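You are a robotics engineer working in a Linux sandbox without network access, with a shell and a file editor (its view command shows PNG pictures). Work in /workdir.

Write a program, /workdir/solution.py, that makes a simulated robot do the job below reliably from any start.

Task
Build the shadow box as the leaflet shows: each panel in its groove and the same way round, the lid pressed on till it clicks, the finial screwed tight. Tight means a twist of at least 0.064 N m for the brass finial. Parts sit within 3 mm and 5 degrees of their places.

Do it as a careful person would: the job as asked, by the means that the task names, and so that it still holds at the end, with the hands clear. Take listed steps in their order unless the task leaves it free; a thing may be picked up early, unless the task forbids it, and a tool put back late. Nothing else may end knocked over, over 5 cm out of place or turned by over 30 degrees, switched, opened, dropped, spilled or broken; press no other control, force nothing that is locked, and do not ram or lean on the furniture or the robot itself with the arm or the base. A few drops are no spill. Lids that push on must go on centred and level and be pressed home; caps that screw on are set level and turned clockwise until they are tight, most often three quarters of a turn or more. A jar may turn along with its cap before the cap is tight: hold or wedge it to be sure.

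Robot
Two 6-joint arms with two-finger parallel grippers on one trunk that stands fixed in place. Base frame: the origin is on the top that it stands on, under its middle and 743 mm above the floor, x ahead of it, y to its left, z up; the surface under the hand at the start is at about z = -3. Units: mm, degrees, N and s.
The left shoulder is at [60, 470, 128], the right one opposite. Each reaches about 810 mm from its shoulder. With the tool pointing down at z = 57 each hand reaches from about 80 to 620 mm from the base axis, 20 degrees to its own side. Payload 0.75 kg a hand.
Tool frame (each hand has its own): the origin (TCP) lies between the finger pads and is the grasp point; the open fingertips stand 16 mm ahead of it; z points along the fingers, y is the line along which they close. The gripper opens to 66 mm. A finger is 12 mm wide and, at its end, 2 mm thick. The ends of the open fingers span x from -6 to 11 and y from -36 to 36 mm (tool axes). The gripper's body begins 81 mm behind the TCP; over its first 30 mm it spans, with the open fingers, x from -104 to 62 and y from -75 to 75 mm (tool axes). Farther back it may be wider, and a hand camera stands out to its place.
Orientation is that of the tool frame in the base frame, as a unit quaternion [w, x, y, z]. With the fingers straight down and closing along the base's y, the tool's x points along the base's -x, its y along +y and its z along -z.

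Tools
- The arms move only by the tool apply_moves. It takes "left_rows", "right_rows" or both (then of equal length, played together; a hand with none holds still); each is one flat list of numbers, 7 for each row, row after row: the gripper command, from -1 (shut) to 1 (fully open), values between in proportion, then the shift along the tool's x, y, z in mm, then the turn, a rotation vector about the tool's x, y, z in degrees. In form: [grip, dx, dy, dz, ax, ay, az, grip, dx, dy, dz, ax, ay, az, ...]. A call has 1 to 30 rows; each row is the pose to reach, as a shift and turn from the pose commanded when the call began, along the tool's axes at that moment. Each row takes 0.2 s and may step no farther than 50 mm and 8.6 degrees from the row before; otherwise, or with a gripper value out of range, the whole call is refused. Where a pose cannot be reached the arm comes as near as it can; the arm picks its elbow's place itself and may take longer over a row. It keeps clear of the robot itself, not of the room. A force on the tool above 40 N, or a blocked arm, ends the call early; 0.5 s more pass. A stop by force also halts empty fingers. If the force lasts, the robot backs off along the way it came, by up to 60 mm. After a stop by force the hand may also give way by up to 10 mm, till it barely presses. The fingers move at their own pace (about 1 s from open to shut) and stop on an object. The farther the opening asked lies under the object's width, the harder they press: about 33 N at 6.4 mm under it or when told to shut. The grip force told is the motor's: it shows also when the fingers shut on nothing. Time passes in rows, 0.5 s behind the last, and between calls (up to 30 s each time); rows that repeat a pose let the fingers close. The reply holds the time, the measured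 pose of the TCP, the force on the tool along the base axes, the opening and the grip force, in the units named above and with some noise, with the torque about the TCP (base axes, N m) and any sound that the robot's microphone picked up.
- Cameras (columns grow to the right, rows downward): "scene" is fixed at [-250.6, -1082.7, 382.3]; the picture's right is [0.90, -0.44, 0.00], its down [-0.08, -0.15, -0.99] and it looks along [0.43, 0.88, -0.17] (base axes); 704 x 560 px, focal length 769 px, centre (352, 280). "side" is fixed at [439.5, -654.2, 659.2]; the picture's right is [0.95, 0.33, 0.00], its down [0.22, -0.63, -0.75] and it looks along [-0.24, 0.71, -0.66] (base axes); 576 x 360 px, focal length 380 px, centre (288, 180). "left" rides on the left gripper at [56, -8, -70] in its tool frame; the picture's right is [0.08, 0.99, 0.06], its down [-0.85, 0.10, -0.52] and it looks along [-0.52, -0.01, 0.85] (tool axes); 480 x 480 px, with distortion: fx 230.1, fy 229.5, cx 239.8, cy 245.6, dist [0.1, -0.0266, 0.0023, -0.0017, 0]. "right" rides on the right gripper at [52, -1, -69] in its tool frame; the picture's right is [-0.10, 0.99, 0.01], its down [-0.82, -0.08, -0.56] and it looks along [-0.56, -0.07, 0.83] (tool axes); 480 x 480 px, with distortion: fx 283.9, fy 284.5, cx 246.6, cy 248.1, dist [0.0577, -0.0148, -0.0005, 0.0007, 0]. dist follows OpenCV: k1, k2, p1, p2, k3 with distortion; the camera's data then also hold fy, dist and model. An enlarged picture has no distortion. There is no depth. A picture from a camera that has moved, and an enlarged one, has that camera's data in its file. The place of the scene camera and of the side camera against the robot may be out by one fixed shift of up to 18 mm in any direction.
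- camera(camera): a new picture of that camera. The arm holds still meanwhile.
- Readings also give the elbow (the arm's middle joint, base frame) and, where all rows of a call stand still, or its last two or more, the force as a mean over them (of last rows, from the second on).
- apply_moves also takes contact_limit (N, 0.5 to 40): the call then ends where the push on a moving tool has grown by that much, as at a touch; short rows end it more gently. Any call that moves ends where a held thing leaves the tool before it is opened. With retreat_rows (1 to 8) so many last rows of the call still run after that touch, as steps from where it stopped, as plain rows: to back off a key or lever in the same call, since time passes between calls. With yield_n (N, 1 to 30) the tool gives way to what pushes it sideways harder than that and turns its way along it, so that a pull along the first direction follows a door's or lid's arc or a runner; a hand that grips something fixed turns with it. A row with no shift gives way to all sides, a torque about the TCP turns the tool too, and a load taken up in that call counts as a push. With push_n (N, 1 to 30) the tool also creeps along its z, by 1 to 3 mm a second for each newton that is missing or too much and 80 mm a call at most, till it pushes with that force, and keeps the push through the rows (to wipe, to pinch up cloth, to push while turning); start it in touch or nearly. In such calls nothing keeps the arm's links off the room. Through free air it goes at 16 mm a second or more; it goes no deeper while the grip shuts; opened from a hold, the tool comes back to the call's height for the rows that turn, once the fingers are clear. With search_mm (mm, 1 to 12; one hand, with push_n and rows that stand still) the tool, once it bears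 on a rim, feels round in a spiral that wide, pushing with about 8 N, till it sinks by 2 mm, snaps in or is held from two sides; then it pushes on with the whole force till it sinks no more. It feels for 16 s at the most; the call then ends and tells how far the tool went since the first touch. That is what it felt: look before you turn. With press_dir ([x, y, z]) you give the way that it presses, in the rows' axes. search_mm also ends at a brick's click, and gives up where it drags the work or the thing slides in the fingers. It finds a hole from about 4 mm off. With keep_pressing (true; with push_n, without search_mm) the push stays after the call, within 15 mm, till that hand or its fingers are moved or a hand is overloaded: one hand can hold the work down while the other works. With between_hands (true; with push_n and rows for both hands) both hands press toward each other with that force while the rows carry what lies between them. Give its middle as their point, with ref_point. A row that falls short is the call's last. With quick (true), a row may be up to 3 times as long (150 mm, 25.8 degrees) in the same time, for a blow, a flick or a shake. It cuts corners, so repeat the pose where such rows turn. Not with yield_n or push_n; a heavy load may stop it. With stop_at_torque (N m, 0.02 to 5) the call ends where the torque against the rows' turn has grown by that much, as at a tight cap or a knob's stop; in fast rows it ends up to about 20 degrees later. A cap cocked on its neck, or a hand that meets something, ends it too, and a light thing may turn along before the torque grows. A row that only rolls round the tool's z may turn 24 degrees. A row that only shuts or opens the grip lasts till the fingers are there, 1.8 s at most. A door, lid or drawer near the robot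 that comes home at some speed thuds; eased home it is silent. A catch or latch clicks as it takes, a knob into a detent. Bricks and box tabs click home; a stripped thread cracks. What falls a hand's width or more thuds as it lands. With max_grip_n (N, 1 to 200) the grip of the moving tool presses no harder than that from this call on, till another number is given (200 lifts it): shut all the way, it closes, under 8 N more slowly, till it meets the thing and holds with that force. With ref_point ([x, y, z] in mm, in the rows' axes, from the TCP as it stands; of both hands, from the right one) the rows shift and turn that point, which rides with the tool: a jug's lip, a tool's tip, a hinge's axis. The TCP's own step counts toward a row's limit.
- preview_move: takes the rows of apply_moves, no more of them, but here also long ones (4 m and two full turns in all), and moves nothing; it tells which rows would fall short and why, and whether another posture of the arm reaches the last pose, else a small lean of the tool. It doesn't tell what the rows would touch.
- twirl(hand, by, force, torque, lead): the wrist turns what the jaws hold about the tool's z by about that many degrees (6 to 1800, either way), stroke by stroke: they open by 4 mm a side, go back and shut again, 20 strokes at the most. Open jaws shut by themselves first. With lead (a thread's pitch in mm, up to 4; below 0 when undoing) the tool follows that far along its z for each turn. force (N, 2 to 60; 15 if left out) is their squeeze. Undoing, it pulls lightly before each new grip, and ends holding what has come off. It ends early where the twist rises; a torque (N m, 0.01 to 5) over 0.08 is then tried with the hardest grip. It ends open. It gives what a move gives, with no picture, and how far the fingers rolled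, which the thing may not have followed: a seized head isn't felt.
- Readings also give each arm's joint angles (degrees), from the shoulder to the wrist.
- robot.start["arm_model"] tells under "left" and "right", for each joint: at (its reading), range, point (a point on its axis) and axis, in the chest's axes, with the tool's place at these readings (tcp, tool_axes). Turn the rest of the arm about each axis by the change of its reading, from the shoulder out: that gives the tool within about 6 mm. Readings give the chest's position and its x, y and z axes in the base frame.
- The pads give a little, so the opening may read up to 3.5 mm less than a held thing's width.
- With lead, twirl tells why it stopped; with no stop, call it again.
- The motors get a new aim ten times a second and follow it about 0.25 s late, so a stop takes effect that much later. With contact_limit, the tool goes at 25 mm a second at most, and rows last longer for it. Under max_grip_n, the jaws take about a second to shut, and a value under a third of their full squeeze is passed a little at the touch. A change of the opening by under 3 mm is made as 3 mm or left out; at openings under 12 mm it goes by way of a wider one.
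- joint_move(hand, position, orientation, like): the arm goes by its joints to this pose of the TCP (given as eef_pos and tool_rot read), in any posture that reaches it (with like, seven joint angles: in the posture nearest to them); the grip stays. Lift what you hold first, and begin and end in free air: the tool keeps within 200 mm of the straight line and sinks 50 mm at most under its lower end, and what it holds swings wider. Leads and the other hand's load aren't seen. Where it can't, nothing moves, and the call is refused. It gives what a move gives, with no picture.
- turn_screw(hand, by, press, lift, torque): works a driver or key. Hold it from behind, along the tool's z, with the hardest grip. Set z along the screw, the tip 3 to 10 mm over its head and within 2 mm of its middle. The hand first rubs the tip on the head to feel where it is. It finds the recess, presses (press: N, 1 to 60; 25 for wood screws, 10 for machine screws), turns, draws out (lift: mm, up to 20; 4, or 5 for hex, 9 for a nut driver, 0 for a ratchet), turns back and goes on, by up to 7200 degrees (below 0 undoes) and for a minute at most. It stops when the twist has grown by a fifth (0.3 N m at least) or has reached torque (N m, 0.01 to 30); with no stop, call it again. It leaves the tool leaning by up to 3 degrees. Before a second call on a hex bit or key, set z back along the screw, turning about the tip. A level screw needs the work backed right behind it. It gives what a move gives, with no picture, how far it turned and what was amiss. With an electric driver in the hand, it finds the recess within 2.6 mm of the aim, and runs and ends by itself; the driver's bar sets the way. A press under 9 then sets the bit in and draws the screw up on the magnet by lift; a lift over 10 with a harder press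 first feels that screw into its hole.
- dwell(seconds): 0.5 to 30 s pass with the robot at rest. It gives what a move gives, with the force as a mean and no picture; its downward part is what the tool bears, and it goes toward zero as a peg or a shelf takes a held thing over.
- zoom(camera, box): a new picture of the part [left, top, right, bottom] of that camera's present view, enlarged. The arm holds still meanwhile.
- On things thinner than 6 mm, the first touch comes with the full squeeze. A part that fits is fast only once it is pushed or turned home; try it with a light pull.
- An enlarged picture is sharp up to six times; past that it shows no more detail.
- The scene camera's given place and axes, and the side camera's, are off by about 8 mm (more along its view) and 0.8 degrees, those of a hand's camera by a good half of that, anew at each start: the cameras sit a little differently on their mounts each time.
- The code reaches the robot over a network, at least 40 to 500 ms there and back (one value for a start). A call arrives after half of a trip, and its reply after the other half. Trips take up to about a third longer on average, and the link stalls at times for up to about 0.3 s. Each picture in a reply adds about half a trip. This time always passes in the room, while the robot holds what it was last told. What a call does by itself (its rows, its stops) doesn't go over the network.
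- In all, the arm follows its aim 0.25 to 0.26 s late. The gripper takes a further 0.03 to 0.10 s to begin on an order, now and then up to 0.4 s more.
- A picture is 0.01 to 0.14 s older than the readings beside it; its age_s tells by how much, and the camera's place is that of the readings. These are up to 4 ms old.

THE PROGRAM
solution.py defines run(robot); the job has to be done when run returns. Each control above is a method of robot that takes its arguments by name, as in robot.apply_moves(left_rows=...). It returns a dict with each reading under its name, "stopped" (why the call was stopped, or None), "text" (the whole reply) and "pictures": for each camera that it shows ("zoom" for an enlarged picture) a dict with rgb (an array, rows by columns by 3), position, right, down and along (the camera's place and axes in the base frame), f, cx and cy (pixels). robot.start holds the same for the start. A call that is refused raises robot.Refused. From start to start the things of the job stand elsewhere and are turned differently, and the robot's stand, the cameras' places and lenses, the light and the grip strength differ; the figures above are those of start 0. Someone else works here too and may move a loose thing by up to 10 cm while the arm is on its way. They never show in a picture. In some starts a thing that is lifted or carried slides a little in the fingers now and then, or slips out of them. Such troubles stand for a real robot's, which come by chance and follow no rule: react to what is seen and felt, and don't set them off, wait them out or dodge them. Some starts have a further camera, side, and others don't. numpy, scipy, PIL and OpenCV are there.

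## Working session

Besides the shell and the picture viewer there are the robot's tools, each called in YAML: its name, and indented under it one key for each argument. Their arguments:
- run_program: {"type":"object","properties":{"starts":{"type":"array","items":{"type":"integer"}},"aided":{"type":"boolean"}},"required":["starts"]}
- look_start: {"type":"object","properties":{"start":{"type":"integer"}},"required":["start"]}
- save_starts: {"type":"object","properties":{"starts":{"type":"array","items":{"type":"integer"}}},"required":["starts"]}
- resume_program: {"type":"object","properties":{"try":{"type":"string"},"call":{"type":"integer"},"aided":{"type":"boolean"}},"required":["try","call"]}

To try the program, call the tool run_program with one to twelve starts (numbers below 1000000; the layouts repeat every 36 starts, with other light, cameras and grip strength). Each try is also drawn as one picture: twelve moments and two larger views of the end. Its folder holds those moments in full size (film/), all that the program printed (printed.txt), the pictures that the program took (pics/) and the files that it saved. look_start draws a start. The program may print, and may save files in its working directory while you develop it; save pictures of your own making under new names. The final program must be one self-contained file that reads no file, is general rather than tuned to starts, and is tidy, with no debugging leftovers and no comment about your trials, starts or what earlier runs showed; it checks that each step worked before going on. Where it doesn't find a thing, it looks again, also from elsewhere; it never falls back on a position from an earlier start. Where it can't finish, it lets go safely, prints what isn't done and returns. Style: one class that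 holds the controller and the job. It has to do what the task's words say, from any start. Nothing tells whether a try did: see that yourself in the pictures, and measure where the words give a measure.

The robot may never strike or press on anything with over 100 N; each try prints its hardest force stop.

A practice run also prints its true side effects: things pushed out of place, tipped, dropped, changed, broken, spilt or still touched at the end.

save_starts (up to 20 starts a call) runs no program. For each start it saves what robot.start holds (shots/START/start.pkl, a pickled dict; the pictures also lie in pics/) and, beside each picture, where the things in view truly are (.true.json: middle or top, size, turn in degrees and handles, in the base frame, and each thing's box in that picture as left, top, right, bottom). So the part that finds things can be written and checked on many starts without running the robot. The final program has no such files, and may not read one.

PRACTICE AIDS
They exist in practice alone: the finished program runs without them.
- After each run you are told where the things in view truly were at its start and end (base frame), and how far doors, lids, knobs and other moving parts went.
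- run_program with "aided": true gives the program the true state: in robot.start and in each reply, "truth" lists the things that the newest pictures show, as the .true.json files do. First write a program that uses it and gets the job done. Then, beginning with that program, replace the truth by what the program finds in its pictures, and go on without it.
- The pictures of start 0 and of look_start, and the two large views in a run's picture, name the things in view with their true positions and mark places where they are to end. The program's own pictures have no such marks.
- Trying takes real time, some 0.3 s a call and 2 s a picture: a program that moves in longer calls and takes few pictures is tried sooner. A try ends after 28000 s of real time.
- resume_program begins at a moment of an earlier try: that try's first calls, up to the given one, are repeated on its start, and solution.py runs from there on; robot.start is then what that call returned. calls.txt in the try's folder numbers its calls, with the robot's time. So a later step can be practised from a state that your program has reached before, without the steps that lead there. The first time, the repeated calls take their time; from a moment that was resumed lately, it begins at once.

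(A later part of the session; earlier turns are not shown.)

```bash
cd /workdir && cat src/c_vision.py src/d_estimate.py
```

```text
# ---------------------------------------------------------------------------------------- pictures


def colour_features(rgb):
    """Lightness, warmth and magenta, all logarithmic."""
    red, green, blue = cv2.split(np.log(cv2.GaussianBlur(rgb.astype(np.float32), (0, 0), 0.8) + 12))
    return cv2.merge([(red + green + blue) / 3, red - blue, (red + blue) / 2 - green])


def commonest_colour(features):
    colour = np.median(features, 0)
    for radius in 0.2, 0.1, 0.05:
        distance = norm((features - colour) * [0.2, 1, 1], axis=1)
        colour = np.median(features[distance <= max(radius, distance.min())], 0)
    return colour


def likeness(features, paint):
    warmth, fall, magenta, spread, lightness, latitude = np.moveaxis(PAINTS[paint], -1, 0)
    light, warm, pink = np.moveaxis(features, -1, 0)
    hue = ((warm + fall * light - warmth) ** 2 + 2 * (pink - magenta) ** 2) / spread ** 2
    return np.exp(-0.5 * (hue + ((light - lightness) / latitude) ** 2))


def shrink(view, factor):
    features = cv2.resize(view.features, None, fx=1 / factor, fy=1 / factor, interpolation=cv2.INTER_AREA)
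    return Record(features=features, pose=view.pose, f=view.f / factor, centre=(view.centre + 0.5) / factor - 0.5)


def project(view, points):
    """Pixels and depths of points."""
    local = (points - view.pose[:3, 3]) @ view.pose[:3, :3]
    return local[..., :2] / np.maximum(local[..., 2:], 1) * view.f + view.centre, local[..., 2]


def sight_lines(view, pixels):
    return np.c_[(pixels - view.centre) / view.f, np.ones(len(pixels))] @ view.pose[:3, :3].T


def cast(view, pixels, bodies):
    """Depth, paint and upward slope of the first face of bodies (solids, placing) at each pixel."""
    depth, paint, upward = np.full(len(pixels), 1e4), np.full(len(pixels), -1), np.zeros(len(pixels))
    columns, rows = pixels.T.copy()
    for solids, placing in bodies:
        back = inv(placing)
        eye, lines = apply(back, view.pose[:3, 3]), sight_lines(view, pixels) @ back[:3, :3].T
        for part in solids:
            corners = project(view, apply(placing, part.corners))[0]
            (left, top), (right, bottom) = corners.min(0), corners.max(0)
            near = np.flatnonzero((columns > left) & (columns < right) & (rows > top) & (rows < bottom))
            if len(near):
                rate = part.planes[:, :3] @ lines[near].T + 1e-12
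                reach = -(part.planes[:, :3] @ eye + part.planes[:, 3])[:, None] / rate
                entries = np.where(rate < 0, reach, 0)
                entry = entries.max(0)
                hit = (entry < np.where(rate > 0, reach, 1e4).min(0)) & (entry < depth[near])
                depth[near[hit]], paint[near[hit]] = entry[hit], part.paint
                upward[near[hit]] = (part.planes[:, :3] @ placing[2, :3])[entries[:, hit].argmax(0)]
    return depth, paint, upward


def lay_out(view, placing, points, tangents):
    """Pixels, picture normals and depths of edge points."""
    pixels, depth = project(view, apply(placing, points))
    along = project(view, apply(placing, points + 0.1 * tangents))[0] - pixels + 1e-12
    return pixels, unit(along[:, ::-1] * [-1, 1]), depth


def visible_edges(view, solids, placing, others=(), spacing=4):
    """Points on a body's edges that should show: borders of a paint, and creases lit from above."""
    edges = np.vstack([part.edges for part in solids])
    ends, depth = project(view, apply(placing, edges))
    counts = np.minimum(norm(ends[:, 0] - ends[:, 1], axis=1) / spacing + 0.7, 300).astype(int) * (depth.min(1) > 15)
    edge = np.repeat(np.arange(len(edges)), counts)
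    share = (np.arange(len(edge)) - (np.cumsum(counts) - counts)[edge] + 0.5) / counts[edge]
    run = edges[edge, 1] - edges[edge, 0]
    points, tangents = edges[edge, 0] + share[:, None] * run, unit(run)
    pixels, normals, depth = lay_out(view, placing, points, tangents)
    keep = np.flatnonzero(((pixels > 3) & (pixels < len(view.features) - 4)).all(1))

    def beside(bodies, *offsets):
        found = cast(view, np.vstack([pixels[keep] + offset * normals[keep] for offset in offsets]), bodies)
        return [values.reshape(len(offsets), -1) for values in found]

    if others:
        keep = keep[beside(others, -3, 0, 3)[0].min(0) > depth[keep] - 4]
    first, paint, upward = beside([(solids, placing)], -1.5, 1.5, -0.05, 0.05)
    border = (paint[0] != paint[1]) & (paint[2] != paint[3])
    crease = (paint[0] == paint[1]) & (paint[0] != BRASS) & ((upward[1] - upward[0]) * (upward[3] - upward[2]) > 0.2)
    inward = np.sign(np.where(border, paint[1] - paint[0], upward[1] - upward[0]))
    shows = (border | crease) & (first[2:].min(0) > depth[keep] - 1)
    return Record(points=points[keep[shows]], tangents=tangents[keep[shows]] * inward[shows, None],
                  border=border[shows], paint=paint[:2].max(0)[shows])


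def match_edges(view, edges, pixels, normals, spread):
    """For each edge point, the offset to the likeliest edge in the picture and that edge's merit."""
    reach = int(2.5 * spread) + 2
    across = pixels[:, None] + np.arange(-reach - 2, reach + 3)[:, None] * normals[:, None]
    along = (normals[:, ::-1] * [1, -1])[:, None]
    profile = sum(cv2.remap(view.features, (across + step * along).astype(np.float32), None, cv2.INTER_LINEAR,
                            borderMode=cv2.BORDER_REPLICATE) for step in (-2, 0, 2)) / 3
    slope, alike = (profile[:, 3:-1] - profile[:, 1:-3]) / 2, likeness(profile, edges.paint[:, None])
    border, inside, outside = edges.border[:, None], alike[:, 4:], alike[:, :-4]
    contrast = np.where(border, np.sqrt(slope ** 2 @ [1, 2.25, 2.25]), np.maximum(slope[..., 0], 0))
    merit = contrast / (contrast + 0.03) * (contrast > 0.01)
    merit *= np.where(border, (0.15 + 0.85 * inside) * (1 - 0.75 * outside), 0.1 + 0.5 * inside)
    contrast *= np.exp(profile[:, 2:-2, 0])
    before, here, after = contrast[:, :-2], contrast[:, 1:-1], contrast[:, 2:]
    offset = np.arange(1 - reach, reach) + np.clip(
        0.5 * (before - after) / np.minimum(before - 2 * here + after, -1e-9), -0.5, 0.5)
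    merit = np.where((here >= before) & (here > after), merit[:, 1:-1], 0)
    best = np.arange(len(merit)), (merit ** 2 * np.exp(-0.5 * (offset / spread) ** 2)).argmax(1)
    return offset[best], merit[best]


def fit_edges(view, solids, size, pose, expected, covariance, others, spreads):
    """Moves a body's pose till its edges lie on those in the picture, narrowing the search by spreads (px)."""
    prior = inv(covariance)
    for count, spread in enumerate(spreads):
        placing = pose * [size, size, size, 1]
        if count % 4 == 0:
            edges = visible_edges(view, solids, placing, others)
        if len(edges.points) < 12:
            return Record(pose=pose, share=0.0, support=0.0, count=0)
        pixels, normals, depth = lay_out(view, placing, edges.points, edges.tangents)
        offset, merit = match_edges(view, edges, pixels, normals, spread)
        merit = merit * (edges.border | (spread < 4.5))
        gain = np.c_[normals * view.f, (normals * (view.centre - pixels)).sum(1)] / depth[:, None] @ view.pose[:3, :3].T
        jacobian = np.c_[gain, np.cross(edges.points @ placing[:3, :3].T, gain)]
        pull, step = prior @ twist(expected, pose), np.zeros(6)
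        for _ in range(4):
            weight = merit / (spread * (1 + ((offset - jacobian @ step) / (0.8 * spread)) ** 2)) ** 2
            information = jacobian.T @ (jacobian * weight[:, None])
            step = np.linalg.solve(information + prior, jacobian.T @ (weight * offset) + pull)
        pose, offset = nudge(pose, step), offset - jacobian @ step
    scatter = inv(information + np.diag([1e-4] * 3 + [1e-1] * 3))
    hits = np.minimum(merit / 0.25, 1) * (np.abs(offset) < 1.2)
    return Record(pose=pose, scatter=scatter, rest=scatter @ jacobian.T @ (weight * offset),
                  share=hits.mean(), support=(hits - 0.3).sum(), count=len(hits))


def paint_maps(view, solids):
    return {paint: cv2.GaussianBlur(likeness(view.features, paint), (0, 0), 2) for paint in {s.paint for s in solids}}


def best_shift(view, maps, solids, placing, reach, others=()):
    """The vote for, and the size of, the picture shift that best puts a body's borders on those of its paints."""
    edges = visible_edges(view, solids, placing, others, spacing=8)
    pixels, normals, _ = lay_out(view, placing, edges.points, edges.tangents)
    steps = np.arange(-reach, reach + 1, 2 + reach // 30)
    votes = np.zeros((len(steps), len(steps)))
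    for paint, side in itertools.product(maps, (1, -1)):
        probes = (pixels + 4 * side * normals + 0.5)[edges.border & (edges.paint == paint)].astype(int)
        columns, rows = np.clip(probes.T[..., None] + steps, 0, len(view.features) - 1)
        votes += side * maps[paint][rows[:, None], columns[..., None]].sum(0)
    return votes.max(), steps[list(np.unravel_index(votes.argmax(), votes.shape))]


# ---------------------------------------------------------------------------------------- the job


class ShadowBoxBuilder:
    """The controller and the job. A step that fails raises RuntimeError and is tried again."""

    # Unknown in each arm: six joint offsets, the give of two wrist joints, the twist of the camera's mount.
    ARM_SPREAD = np.r_[[2.0] * 6, 0.5, 0.5, [3.0] * 3, [0.008] * 3]
    ARM_USUAL = np.r_[[0.0] * 6, 0.7, 0.7, [0.0] * 6]
    # The kit's scale and the table's height come first.
    SPREAD = np.r_[0.05, 6.0, ARM_SPREAD, ARM_SPREAD]
    USUAL = np.r_[1.0, -3.0, ARM_USUAL, ARM_USUAL]

    def __init__(self, robot):
        self.robot, self.readings = robot, robot.start
        self.random = np.random.default_rng(0)
        self.at_rest, self.clicks, self.attempt = False, 0, 0
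        self.twists = [0.05]  # what the wrist reads while the finial runs freely
        self.arms = []
        for index, (name, side) in enumerate(SIDES.items()):
            arm = Record(name=name, side=side, shoulder=np.array([60.3, 470 * side, 128.1]), opening=66.0, tone=None,
                         errors=slice(2 + 14 * index, 16 + 14 * index), way=np.zeros(6), trim=np.eye(4),
                         adrift=True, at_work=False)
            picture = robot.start['pictures'][name]
            camera = shift(*picture['position'])
            camera[:3, :3] = Rotation.from_matrix(np.c_[picture['right'], picture['down'], picture['along']]).as_matrix()
            arm.command = self.read_tool(arm)
            arm.mount = inv(arm.command) @ camera
            arm.aim = solve_joints(arm.shoulder, arm.command)
            self.arms.append(arm)
        self.case = self.new_thing('case', case_shape(), rough=4, flat=True, mistakable=[rz(180)])
        self.leaflet = self.new_thing('leaflet', leaflet_shape(), flat=True, scaled=False, least=0.55)
        self.leaflet.middle *= 0.3  # its lower part is what the cameras mostly see
        self.boards = [self.new_thing(name + ' board', [solid(box(both(95), both(105), (0, 16)), OAK)], flat=True,
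                                      mistakable=[rz(90), shift(y=20), shift(y=-20)], least=0.55)
                       for name in SIDES]
        self.panels = [self.new_thing(name, shape, bounds=PANELS['sky panel'][0].corners, least=0.5)
                       for name, shape in PANELS.items()]
        self.lid = self.new_thing('lid', lid_shape())
        self.finial = self.new_thing('finial', finial_shape(), least=0.6)
        self.things = [self.case, self.leaflet, *self.boards, *self.panels, self.lid, self.finial]
        self.forget()

    def forget(self):
        """Begins all estimates anew."""
        self.unknowns, self.covariance = self.USUAL.copy(), np.diag(self.SPREAD ** 2)
        self.spots, self.sightings, self.survey = [], [], []
        self.unexplored = [solid(box((-100, 700), both(450), (0, 115))), solid(box((410, 700), both(450), (0, 270)))]
        for thing in self.things:
            thing.spot = None

    @staticmethod
    def new_thing(name, solids, rough=None, bounds=None, flat=False, scaled=True, mistakable=(), least=0.68):
        """Its first few solids (rough) make its outline. A flat thing stands level on the table.

        It can be mistaken for itself in some other poses, and counts as seen when a least share of its edges shows.
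        Its spot is the estimate of its pose; once it is built in, it has a seat in the case's frame.
        """
        corners = np.vstack([part.corners for part in solids]) if bounds is None else bounds
        low, high = corners.min(0), corners.max(0)
        hull = solid(corners[ConvexHull(corners).vertices])
        skin = np.vstack([np.linspace(a, b, int(norm(b - a) / 25) + 2) for a, b in hull.edges])
        return Record(name=name, solids=solids, rough=solids[:rough], hull=hull, middle=(low + high) / 2,
                      skin=skin[np.unique(skin // 8, axis=0, return_index=True)[1]], radius=norm(high - low) / 2,
                      flat=flat, scaled=scaled, mistakable=mistakable, least=least, spot=None, seat=None, last=[])

    # ------------------------------------------------------------------------------------ estimates

    @property
    def scale(self):
        return self.unknowns[0]

    @property
    def table(self):
        return self.unknowns[1]

    def other(self, arm):
        return self.arms[arm is self.arms[0]]

    def read_tool(self, arm):
        pose = shift(*self.readings[arm.name + '_eef_pos'])
        pose[:3, :3] = Rotation.from_quat(np.roll(self.readings[arm.name + '_tool_rot'], -1)).as_matrix()
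        return pose

    def read_joints(self):
        return {arm.name: solve_joints(arm.shoulder, self.read_tool(arm)) for arm in self.arms}

    def joint_errors(self, arm, torques):
        errors = self.unknowns[arm.errors]
        return errors[:6] + np.r_[0, 0, 0, errors[6:8], 0] * torques

    def posture(self, arm, read=None):
        """Where an arm truly is at some joint readings, by default the present ones."""
        q = (read or self.read_joints())[arm.name]
        torques = weight_torques(links(arm.shoulder, q))
        q = q + self.joint_errors(arm, torques)
        frames = links(arm.shoulder, q)
        return Record(q=q, frames=frames, torques=torques, tool=frames[5],
                      camera=frames[5] @ nudge(arm.mount, self.unknowns[arm.errors][8:]))

    def size(self, thing):
        return self.scale if thing.scaled else 1.0

    def where(self, thing):
        spot = thing.spot
        if not spot:
            return self.on(self.case, *thing.seat)
        return self.posture(spot.holder).tool @ spot.pose if spot.holder else spot.pose

    def known(self, but=()):
        """The things whose places are known."""
        return [t for t in self.things if (t.spot or t.seat and self.case.spot) and not any(t is other for other in but)]

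    def placing(self, thing, pose=None):
        """Takes a thing's nominal coordinates to the base frame."""
        return (self.where(thing) if pose is None else pose) * np.r_[[self.size(thing)] * 3, 1]

    def middle(self, thing):
        return apply(self.placing(thing), thing.middle)

    def suppose(self, thing, pose, mm, degrees, holder=None):
        """Begins a new estimate of a thing's pose. In a hand, its spreads lie along the tool's axes."""
        spread = np.r_[np.ones(3) * mm, np.radians(np.ones(3) * degrees)]
        level = thing.flat and not holder
        if level:
            pose = shift(*pose[:2, 3], self.table) @ rz(heading(pose))
            spread[2:5] = 0.1, 0.001, 0.001
        if holder:
            pose = inv(self.posture(holder).tool) @ pose
        thing.spot = Record(pose=pose, supposed=pose, spread=spread, holder=holder, level=level,
                            scaled=thing.scaled, index=None)

    def expectation(self, arm, read, spot):
        """A spot's pose, the camera's pose, and how the one moves against the other with the unknowns."""
        watching = self.posture(arm, read)
        postures, parent = [(arm, watching, -1)], np.eye(4)
        if spot.holder:
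            postures.append((spot.holder, self.posture(spot.holder, read), 1))
            parent = postures[1][1].tool
        pose, eye, tool_axes = parent @ spot.pose, watching.camera[:3, 3], watching.tool[:3, :3]
        jacobian = np.zeros((6, len(self.unknowns) + 6))
        for limb, posture, sign in postures:
            turns = sign * np.radians(swing(*joint_axes(posture.frames), pose[:3, 3]))
            jacobian[:, limb.errors][:, :8] += np.c_[turns, (turns * posture.torques)[:, 3:5]]
        jacobian[:3, arm.errors][:, 8:11] = -tool_axes
        jacobian[:, arm.errors][:, 11:] = -swing(tool_axes.T, eye, pose[:3, 3])
        jacobian[:3, 0] = spot.scaled * (eye - pose[:3, 3]) / self.scale
        jacobian[:3, -6:-3] = jacobian[3:, -3:] = parent[:3, :3]
        return pose, watching.camera, jacobian

    def uncertainty(self, spot):
        """The covariance of the unknowns and of one spot."""
        count = len(self.unknowns)
        if spot.index is None:
            return block_diag(self.covariance[:count, :count], np.diag(spot.spread ** 2))
        index = np.r_[:count, spot.index]
        return self.covariance[np.ix_(index, index)]

    def adjust(self, rounds=2):
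        """Least squares over all sightings, for the unknowns and the poses of all spots."""
        count = len(self.unknowns)
        for _ in range(rounds):
            weights = np.concatenate([self.SPREAD] + [spot.spread for spot in self.spots]) ** -2.0
            normal = np.diag(weights)
            pull = weights * np.concatenate([self.USUAL - self.unknowns] + [twist(s.supposed, s.pose) for s in self.spots])
            for spot in self.spots:
                if spot.level:
                    z = spot.index.start + 2
                    pull[z] = weights[z] * (self.table - spot.pose[2, 3])
                    pull[1] -= pull[z]
                    normal[1, 1] += weights[z]
                    normal[1, z] = normal[z, 1] = -weights[z]
            for sighting in self.sightings:
                pose, camera, jacobian = self.expectation(sighting.arm, sighting.read, sighting.spot)
                index, seen = np.r_[:count, sighting.spot.index], sighting.seen.copy()
                seen[:3, 3] *= self.scale if sighting.spot.scaled else 1
                miss = twist(camera @ seen, pose) + sighting.rest
                sighting.misfit = miss @ sighting.weight @ miss
                weight = sighting.weight / (1 + sighting.settled * sighting.misfit / 30)
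                sighting.settled = True
                normal[np.ix_(index, index)] += jacobian.T @ weight @ jacobian
                pull[index] += jacobian.T @ weight @ miss
            self.covariance = inv(normal)
            step = self.covariance @ pull
            self.unknowns += step[:count]
            for spot in self.spots:
                spot.pose = nudge(spot.pose, step[spot.index])

    # ------------------------------------------------------------------------------------ seeing

    def make_view(self, arm, picture):
        return Record(arm=arm, read=self.read_joints(), pose=self.posture(arm).camera, f=picture['f'],
                      centre=np.array([picture['cx'], picture['cy']]) - 0.5, features=colour_features(picture['rgb']),
                      openings={name: round(self.readings[name + '_opening']) for name in SIDES})

    @staticmethod
    def balance(view):
        """Takes the table's colour out of a view, at the view's own exposure."""
        view.features -= view.arm.tone
        sample = view.features[::6, ::6].reshape(-1, 3)
        grey = sample[(norm(sample[:, 1:], axis=1) < 0.06) & (sample[:, 0] > -0.7), 0]
        view.features[..., 0] -= np.median(np.r_[grey, np.zeros(100)])
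        return view

    def screens(self, view, thing):
        """All that might hide a thing in a view."""
        hands = [(finger_shape(view.openings[arm.name]) + HAND_BODY * (arm is not view.arm),
                  self.posture(arm, view.read).tool) for arm in self.arms]
        return hands + [(t.rough, self.placing(t)) for t in self.known([thing])]

    def fit(self, view, thing, turned=np.eye(4), tries=8):
        """The best fit of a thing in a view, within what is known of its pose."""
        expected, view.pose, jacobian = self.expectation(view.arm, view.read, thing.spot)
        covariance = jacobian @ self.uncertainty(thing.spot) @ jacobian.T + np.diag([0.3] * 3 + [2e-5] * 3)
        expected, others, size = expected @ turned, self.screens(view, thing), self.size(thing)
        distance = norm(apply(expected, thing.middle) - view.pose[:3, 3])
        doubt = np.sqrt(np.linalg.eigvalsh(view.pose[:3, :2].T @ covariance[:3, :3] @ view.pose[:3, :2])[-1]) / distance
        coarse = shrink(view, int(np.clip(view.f * min(doubt / 3, thing.radius / distance / 50), 1, 4)))
        maps, best = paint_maps(coarse, thing.rough), None
        for attempt in range(tries):
            pose = nudge(expected, (attempt > 1) * self.random.multivariate_normal(np.zeros(6), covariance))
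            if attempt:
                pixel = project(coarse, apply(pose, thing.middle))[0]
                step = best_shift(coarse, maps, thing.rough, self.placing(thing, pose),
                                  int(np.clip(3 * doubt * coarse.f, 2, 100)), others)[1]
                axis = np.cross(*unit(sight_lines(coarse, np.array([pixel, pixel + step]))))
                pose = nudge(view.pose, np.r_[0, 0, 0, axis]) @ inv(view.pose) @ pose
            if doubt * view.f > 6:
                pose = fit_edges(coarse, thing.rough, size, pose, expected, covariance, others, (9, 7, 6, 5, 4, 3, 2)).pose
            fit = fit_edges(view, thing.solids, size, pose, expected, covariance, others, (4, 3, 2, 1.5, 1, 1))
            fit.support -= twist(fit.pose, expected) @ np.linalg.solve(covariance, twist(fit.pose, expected))
            if best is None or fit.support > best.support:
                best = fit
            if best.share > 0.8 or not best.count:
                break
        return best

    def see(self, view, thing):
        """Fits a thing in a view and, if enough of its edges are there, takes that into the estimate."""
        fit = self.fit(view, thing)
        if fit.share < thing.least:
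            return False
        if thing.spot.index is None:
            thing.spot.index = slice(len(self.covariance), len(self.covariance) + 6)
            self.spots.append(thing.spot)
        seen = inv(view.pose) @ fit.pose
        seen[:3, 3] /= self.size(thing)
        line = fit.pose[:3, 3] - view.pose[:3, 3]
        slack = np.c_[np.diag([0.15] * 3 + [0.15 / thing.radius] * 3), np.r_[line * 0.15 / thing.radius, 0, 0, 0],
                      0.0008 * swing(np.eye(3), 0, line)]
        self.sightings.append(Record(arm=view.arm, read=view.read, spot=thing.spot, seen=seen, rest=fit.rest,
                                     weight=inv(2 * fit.scatter + slack @ slack.T), settled=False))
        self.adjust()
        return True

    def candidates(self, thing, views, attitudes, allowed):
        """Poses at which a thing's colours show in some views, the likeliest first."""
        voted, mapped = [], []
        for view in views:
            view.pose = self.posture(view.arm, view.read).camera
            coarse = shrink(view, max(1, round(view.f * thing.radius / view.pose[2, 3] / 70)))
            maps = paint_maps(coarse, thing.rough)
            mapped.append((coarse, maps))
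            pixels = np.c_[tuple(grid(*[np.arange(16, len(coarse.features), 32)] * 2))]
            pixels = pixels[ndimage.maximum_filter(maps[thing.rough[0].paint], 32)[tuple(pixels.T[::-1])] > 0.5]
            for attitude, pixel in itertools.product(shift(z=self.table) @ attitudes, pixels):
                pose = self.drop_onto(coarse, pixel, thing, attitude)
                if allowed(*pose[:2, 3]):
                    vote, step = best_shift(coarse, maps, thing.rough, self.placing(thing, pose), 20)
                    voted.append((vote, self.drop_onto(coarse, pixel + step, thing, attitude)))
        poses, lever = [], np.repeat([1, thing.radius], 3)
        for _, pose in sorted(voted, key=lambda entry: -entry[0]):
            if len(poses) < 60 and all(norm(twist(pose, old) * lever) > 4 + 0.1 * thing.radius for old in poses):
                poses.append(pose)
        votes = [[best_shift(*entry, thing.rough, self.placing(thing, pose), 6)[0] for entry in mapped] for pose in poses]
        return [(poses[i], views[np.argmax(votes[i])]) for i in np.argsort([-sum(row) for row in votes])]

    def locate(self, thing, views, attitudes, allowed):
        """Seeks a thing in some views, wherever allowed(x, y) holds. Tells whether it was found."""
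        scored = []
        for pose, view in self.candidates(thing, views, attitudes, allowed)[:int(6 + 400 / thing.radius)]:
            self.suppose(thing, pose, 4 + 0.07 * thing.radius, (5, 5, 6 + 150 / thing.radius))
            fit = self.fit(view, thing, tries=4)
            self.suppose(thing, fit.pose, 3, 2)
            if fit.share > 0.45 and all(norm(twist(fit.pose, old) * np.repeat([1, 50], 3)) > 3 for _, old in scored):
                scored += [(sum(self.fit(v, thing, change, 3).support for v in views), fit.pose @ change)
                           for change in (np.eye(4), *thing.mistakable)]
        support, pose = max(scored + [(0, None)], key=lambda entry: entry[0])
        if support > 40 + 0.4 * thing.radius:
            self.suppose(thing, pose, 3, 3)
            best, *others = sorted(views, key=lambda v: -self.fit(v, thing, tries=2).support)
            if self.see(best, thing):
                thing.spot.spread[:2] *= 10
                self.adjust()
                for view in others:
                    self.see(view, thing)
                return True
        thing.spot = None
        return False

    def drop_onto(self, view, pixel, thing, attitude):
        """A pose, slid level till the thing's middle shows at a pixel."""
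        middle, eye = apply(self.placing(thing, attitude), thing.middle), view.pose[:3, 3]
        line = sight_lines(view, pixel[None])[0]
        return shift(*(eye + line * (middle[2] - eye[2]) / min(line[2], -1e-3) - middle)[:2]) @ attitude

    def sort_panels(self, views, panels):
        """Tells which slot each of some panels stands in. views has some for each board."""
        for panel in panels:
            panel.spot = None
        scores = {}
        for number, (board, seen_in) in enumerate(zip(self.boards, views)):
            for y, panel, yaw in itertools.product(set(np.ravel(SLOT_ROWS)), panels, (0, 180)):
                self.suppose_in_slot(panel, (board, y, yaw), 0.3, 0.2)
                scores[number, y, panel.name, yaw] = sum(self.fit(view, panel, tries=1).support for view in seen_in)
                panel.spot = None
        choices = []
        for rows in itertools.product(SLOT_ROWS, repeat=2):
            slots = [(number, y) for number, row in enumerate(rows) for y in row]
            table = np.array([[[scores[(*slot, p.name, yaw)] for yaw in (0, 180)] for slot in slots] for p in panels])
            pairs = list(zip(*linear_sum_assignment(-table.max(2))))
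            choices.append((sum(table[pair].max() for pair in pairs),
                            [(self.boards[slots[j][0]], slots[j][1], 180 * table[i, j].argmax()) for i, j in pairs]))
        for panel, slot in zip(panels, max(choices, key=lambda choice: choice[0])[1]):
            self.suppose_in_slot(panel, slot)

    def suppose_in_slot(self, panel, slot, mm=1.5, degrees=1.0):
        board, y, yaw = panel.slot = slot
        self.suppose(panel, self.on(board, 0, y, PANEL_TOP_IN_SLOT) @ rz(yaw), mm, degrees)

    def on(self, thing, x=0.0, y=0.0, z=0.0):
        """A thing's frame, shifted by nominal lengths."""
        return self.where(thing) @ shift(x * self.scale, y * self.scale, z * self.scale)
```

```bash
cd /workdir && cat src/e_motion.py
```

```text
    # ------------------------------------------------------------------------------------ keeping clear

    def room(self, points, ignore=(), arm=None):
        """How far points are from the fixtures, the things and, if one arm is named, the other."""
        bodies = [(part, np.eye(4)) for part in FIXTURES + self.unexplored]
        bodies += [(t.hull, self.placing(t)) for t in self.known([*ignore, arm and self.held(arm)])]
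        flat = points.reshape(-1, 3)
        gaps = [(planes[:, :3] @ flat.T + planes[:, 3:]).max(0) for planes in (b.planes @ inv(p) for b, p in bodies)]
        if arm:
            opposite = self.other(arm)
            gaps += [norm(flat - middle, axis=1) - radius - 10
                     for middle, radius in zip(*arm_balls(self.posture(opposite).frames, opposite.opening))]
        return np.min(gaps, 0).reshape(points.shape[:-1])

    @staticmethod
    def holder(thing):
        return thing.spot and thing.spot.holder

    def held(self, arm):
        return next((thing for thing in self.things if self.holder(thing) is arm), None)

    def clearance(self, arm, q, ignore=()):
        """The least gap round an arm and what it holds, for each row of joint angles."""
        frames = links(arm.shoulder, np.atleast_2d(q))
        points, radii = arm_balls(frames, arm.opening)
        own = norm(points[:, :6, None] - points[:, None, 8:], axis=-1) - radii[:6, None] - radii[8:] + 25
        thing = self.held(arm)
        if thing:
            points = np.concatenate([points, apply(frames[5] @ self.placing(thing, thing.spot.pose), thing.skin)], 1)
            radii = np.pad(radii, (0, len(thing.skin)))
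        gaps = np.minimum(self.room(points, ignore, arm), points[..., 2] - self.table) - radii
        return np.minimum(gaps.min(1), own.min((1, 2)))

    def ease(self, arm, tools, ignore=()):
        """The clearance at each of a stack of tool poses; far below zero where the joints can't do it."""
        q = solve_joints(arm.shoulder, tools)
        gaps, fine = np.full(q.shape[:-1], -1e3), within_limits(q)
        if fine.any():
            gaps[fine] = np.concatenate([self.clearance(arm, part, ignore)
                                         for part in np.array_split(q[fine], fine.sum() // 300 + 1)])
        return gaps

    def route(self, arm, goal):
        """Joint angles to pass on a clear way to goal. Ways grow from both ends, mostly upward, till two meet."""
        start = self.posture(arm).q
        need = min(22, *self.clearance(arm, [start, goal])) - 4

        def clear(a, b):
            return self.clearance(arm, np.linspace(a, b, int(norm((b - a) / [2, 2, 2, 3, 3, 6])) + 2)).min() >= need

        if clear(start, goal):
            return [goal]
        trees = [[start]], [[goal]]
        for count, stride in enumerate(np.linspace(0.15, 2, 500)):
            ways, opposite = trees[count % 2], trees[1 - count % 2]
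            way = ways[self.random.integers(len(ways)) * (self.random.random() < stride / 2)]
            via = way[-1] + min(stride * self.random.uniform(0.3, 1), 1) * (RAISED - way[-1]) * [0, 1, 1, 1, 1, 0]
            via = np.clip(via + stride * self.random.normal(size=6) * [10, 6, 6, 10, 10, 10], JOINT_LOW, JOINT_HIGH)
            if clear(way[-1], via):
                ways.append(way + [via])
                for rest in opposite[:1] + opposite[1:][-2:]:
                    if clear(via, rest[-1]):
                        return (rest + [via] + way[::-1] if count % 2 else way + [via] + rest[::-1])[1:]
        raise RuntimeError(f'the {arm.name} arm has no clear way')

    # ------------------------------------------------------------------------------------ moving

    def call(self, control, arm, **arguments):
        """Runs a control that moves an arm, and raises if it was stopped or fell short."""
        self.readings, self.at_rest = control(**arguments), False
        lines = self.readings['text'].splitlines()
        self.clicks += sum(line.startswith('heard') and ('snap' in line or 'click' in line) for line in lines)
        trouble = self.readings['stopped'] or next((line for line in lines if 'out of reach' in line), None)
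        if trouble:
            self.take_over(arm)
            raise RuntimeError(trouble)

    def send(self, arm, poses, **options):
        for first in range(0, len(poses), 20):
            batch = poses[first:first + 20]
            steps = inv(arm.command) @ batch
            rows = np.c_[np.full(len(steps), arm.opening / 33 - 1), steps[:, :3, 3],
                         Rotation.from_matrix(steps[:, :3, :3]).as_rotvec(degrees=True)]
            self.call(self.robot.apply_moves, arm, **{arm.name + '_rows': rows.ravel().tolist()}, **options)
            arm.command = batch[-1]

    def order(self, arm, q):
        """The joint command that brings an arm to true joint angles, given its sag and friction."""
        torques = weight_torques(links(arm.shoulder, q))
        return q - self.joint_errors(arm, torques) + SAG * torques + FRICTION * arm.way

    def take_over(self, arm):
        """Goes on from wherever a control that moves by itself has left the arm."""
        arm.aim, arm.trim, arm.adrift = self.posture(arm).q, np.eye(4), True
        arm.command = links(arm.shoulder, self.order(arm, arm.aim))[5]

    def anchor(self, arm):
        """Makes the robot's commanded pose the one that is kept here. For free air."""
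        quaternion = np.roll(Rotation.from_matrix(arm.command[:3, :3]).as_quat(), 1)
        self.call(self.robot.joint_move, arm, hand=arm.name, position=arm.command[:3, 3].tolist(),
                  orientation=quaternion.tolist(), like=self.readings[arm.name + '_joint angles'])
        arm.adrift = False

    def grip(self, arm, opening):
        """Opens or shuts the fingers, and gives the opening that they reach."""
        if opening != arm.opening:
            arm.opening = opening
            self.send(arm, np.array([arm.command] * 3))
        return self.readings[arm.name + '_opening']

    def follow(self, arm, path, pace=40.0, **options):
        """Passes through true joint angles, at pace mm a row."""
        poses = [arm.command]
        for q in path:
            arm.way, arm.aim = np.clip(arm.way + (q - arm.aim) / 0.2, -1, 1), q
            begin, order = solve_joints(arm.shoulder, poses[-1]), self.order(arm, q)
            for count in itertools.count(2):
                leg = links(arm.shoulder, np.linspace(begin, order, count))[5]
                steps = inv(leg[:-1]) @ leg[1:]
                if norm(steps[:, :3, 3], axis=1).max() < pace and Rotation.from_matrix(
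                        steps[:, :3, :3]).magnitude().max() < np.radians(min(8, pace / 3)):
                    break
            poses += list(leg[1:])
        self.send(arm, np.array(poses[1:] + poses[-1:]), **options)

    def joints_for(self, arm, tools):
        q = solve_joints(arm.shoulder, tools)
        if not ((q > JOINT_LOW - 5) & (q < JOINT_HIGH + 5)).all():
            raise RuntimeError(f'out of reach for the {arm.name} arm')
        return q

    def travel(self, arm, tool):
        """Takes the tool to a pose in free air, round whatever is in the way."""
        if arm.adrift:
            self.anchor(arm)
        arm.trim, arm.at_work = np.eye(4), False
        self.follow(arm, self.route(arm, self.joints_for(arm, tool)), 28 if self.held(arm) else 42)

    def park(self, arm):
        home = shift(240, 290 * arm.side, 330) @ DOWN
        if norm(twist(home, self.posture(arm).tool) * np.repeat([1, 200], 3)) > 30:
            self.travel(arm, home)

    def aimed(self, arm):
        """The pose that the tool was last sent to."""
        return links(arm.shoulder, arm.aim)[5] @ inv(arm.trim)

    def slide(self, arm, *tools, pace=10.0, **options):
        """Takes the tool through poses in straight lines."""
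        path, arm.at_work = [self.aimed(arm)], True
        for tool in tools:
            begin, step = path[-1], twist(tool, path[-1])
            path += [nudge(begin, share * step) for share in np.linspace(0, 1, int(norm(step[:3]) / 12) + 2)[1:]]
        self.follow(arm, self.joints_for(arm, np.array(path[1:]) @ arm.trim), pace, **options)

    @staticmethod
    def trim(arm, step, ahead):
        """Corrects the coming moves by step (shift along and turn about the tool's axes) at a point ahead of the TCP.

        The sideways part is left to the wrist, since the larger joints stick in small moves.
        """
        step = np.clip(step, -6, 6)
        x, y = np.degrees(step[:2] / (HAND + ahead))
        arm.trim = arm.trim @ shift(z=step[2] - HAND) @ ry(x) @ rx(-y) @ rz(step[3]) @ shift(z=HAND)

    def miss(self, arm, tool, ahead):
        """The shift along and the turn about the tool's axes that a point ahead of the TCP lacks."""
        error = shift(z=-ahead) @ inv(self.posture(arm).tool) @ tool @ shift(z=ahead)
        return np.r_[error[:3, 3], heading(error)]

    def approach(self, arm, tools, ahead=0.0):
        """Halts at each of some poses to correct the aim."""
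        for count, tool in enumerate(tools):
            self.slide(arm, tool, pace=6)
            self.trim(arm, self.miss(arm, tool, ahead) * (0.4 if count else 0.8), ahead)

    def hover(self, arm, tool, ahead, within):
        """Comes down to a pose again and again, correcting the aim, till the miss is within some bounds."""
        for count in range(8):
            self.slide(arm, tool @ shift(z=-12), tool, pace=4)
            miss = self.miss(arm, tool, ahead)
            if (np.abs(miss) < np.multiply(within, 1 + count / 8)).all():
                break
            self.trim(arm, miss * (0.5 if count else 0.8), ahead)

    def bear_down(self, arm, force):
        """Has the joints push the tool straight down on what it touches, with about that force (N)."""
        before = self.posture(arm)
        per_newton = 1e-3 * SAG * swing(*joint_axes(before.frames), before.tool[:3, 3])[2]
        for _ in range(8):
            lack = force - self.readings[arm.name + '_wrist_force'][2]
            if lack < 1 or self.posture(arm).tool[2, 3] < before.tool[2, 3] - 7:
                break
            self.follow(arm, [arm.aim + min(lack + 1, 8) * per_newton], 3)

    def relax(self, arm):
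        """Takes the load off all joints but the tool's roll."""
        arm.aim, arm.way[:5], arm.trim = np.r_[self.posture(arm).q[:5], arm.aim[5]], 0, np.eye(4)
        self.follow(arm, [arm.aim], 4)

    def roll(self, arm, degrees, pace=18, **options):
        """Turns the tool about its axis, and gives the twist that then reads against a clockwise turn."""
        self.follow(arm, [arm.aim + np.r_[0, 0, 0, 0, 0, degrees]], pace, **options)
        return self.readings[arm.name + '_wrist_torque'][2]

    # ------------------------------------------------------------------------------------ looking

    def snap(self, arm, target=None, radius=0.0):
        """A view from a hand's camera: all of it, or enlarged round a target."""
        if not self.at_rest:
            self.readings, self.at_rest = self.robot.dwell(seconds=0.5), True
        lens = self.robot.start['pictures'][arm.name]
        width = len(lens['rgb'])
        middle, half = np.full(2, width / 2), width / 2
        if target is not None:
            local = apply(inv(self.posture(arm).camera), target)
            slopes = local[:2] / max(local[2], 1)
            half = np.clip(lens['f'] * radius / norm(local) * (1 + slopes @ slopes), 40, half)
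            slopes *= 1 + lens.get('dist', [0])[0] * slopes @ slopes
            middle = np.clip(slopes * lens['f'] + (lens['cx'], lens['cy']), half, width - half)
        reply = self.robot.zoom(camera=arm.name, box=np.r_[middle - half, middle + half].astype(int).tolist())
        view = self.make_view(arm, reply['pictures']['zoom'])
        return view if arm.tone is None else self.balance(view)

    def look(self, arm, target, toward, distance, radius=1e3, past=(), fresh=False):
        """Takes a hand's camera to about a distance from a target, in about a direction, and gives its view.

        The things in past may lie in the line of sight. With fresh, postures unlike earlier ones are preferred.
        """
        count, uniform = 5000, self.random.uniform
        toward = unit(np.asarray(toward, float))
        lines = unit(toward + self.random.normal(size=(count, 3)) * uniform(0, 0.7, (count, 1)))
        far, aside = uniform(0.85, 1.35, count), uniform(-14, 14, count)
        tools = (shift(*target) @ rz(np.degrees(np.arctan2(lines[:, 1], lines[:, 0]))) @ ry(angle(lines, UP))
                 @ shift(z=far * distance) @ DOWN @ rz(uniform(0, 360, count)) @ rx(-21) @ ry(aside) @ inv(arm.mount))
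        q = solve_joints(arm.shoulder, tools)
        cost = angle(lines, toward) + 40 * np.abs(far - 1) + 0.2 * np.abs(aside)
        if fresh:
            earlier = np.array([s.read[arm.name] for s in self.sightings if s.arm is arm] + [self.posture(arm).q])
            cost -= 0.5 * norm((q[:, None] - earlier) * [1, 1, 1, 1, 1, 0.6], axis=2).min(1)
        else:
            cost += 0.03 * norm(q - self.posture(arm).q, axis=1) + 12 * (tools @ arm.mount)[:, 2, 1]
        order = np.argsort(cost)
        order = order[within_limits(q[order])]
        for batch in np.array_split(order, len(order) // 150 + 1) if len(order) else ():
            sight = target + lines[batch, None] * np.linspace(40, distance * 0.8, 7)[:, None]
            hidden = np.maximum(20 - self.room(sight, past, arm).min(1), 0)
            fine = self.clearance(arm, q[batch]) > 25
            if fine.any():
                self.travel(arm, tools[batch[fine][(cost[batch] + hidden)[fine].argmin()]])
                return self.snap(arm, target, radius)
        raise RuntimeError(f'the {arm.name} arm has nowhere to look from')

    def look_at(self, arm, thing, toward, slack=0.0, **options):
        return self.look(arm, self.middle(thing), toward, 150 + 1.2 * thing.radius, thing.radius + 20 + slack,
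                         self.things, **options)

    def nearest_arm(self, point):
        """The arm on that side of the table, unless it holds something."""
        arm = self.arms[int(point[1] < 0)]
        return self.other(arm) if self.held(arm) else arm
```

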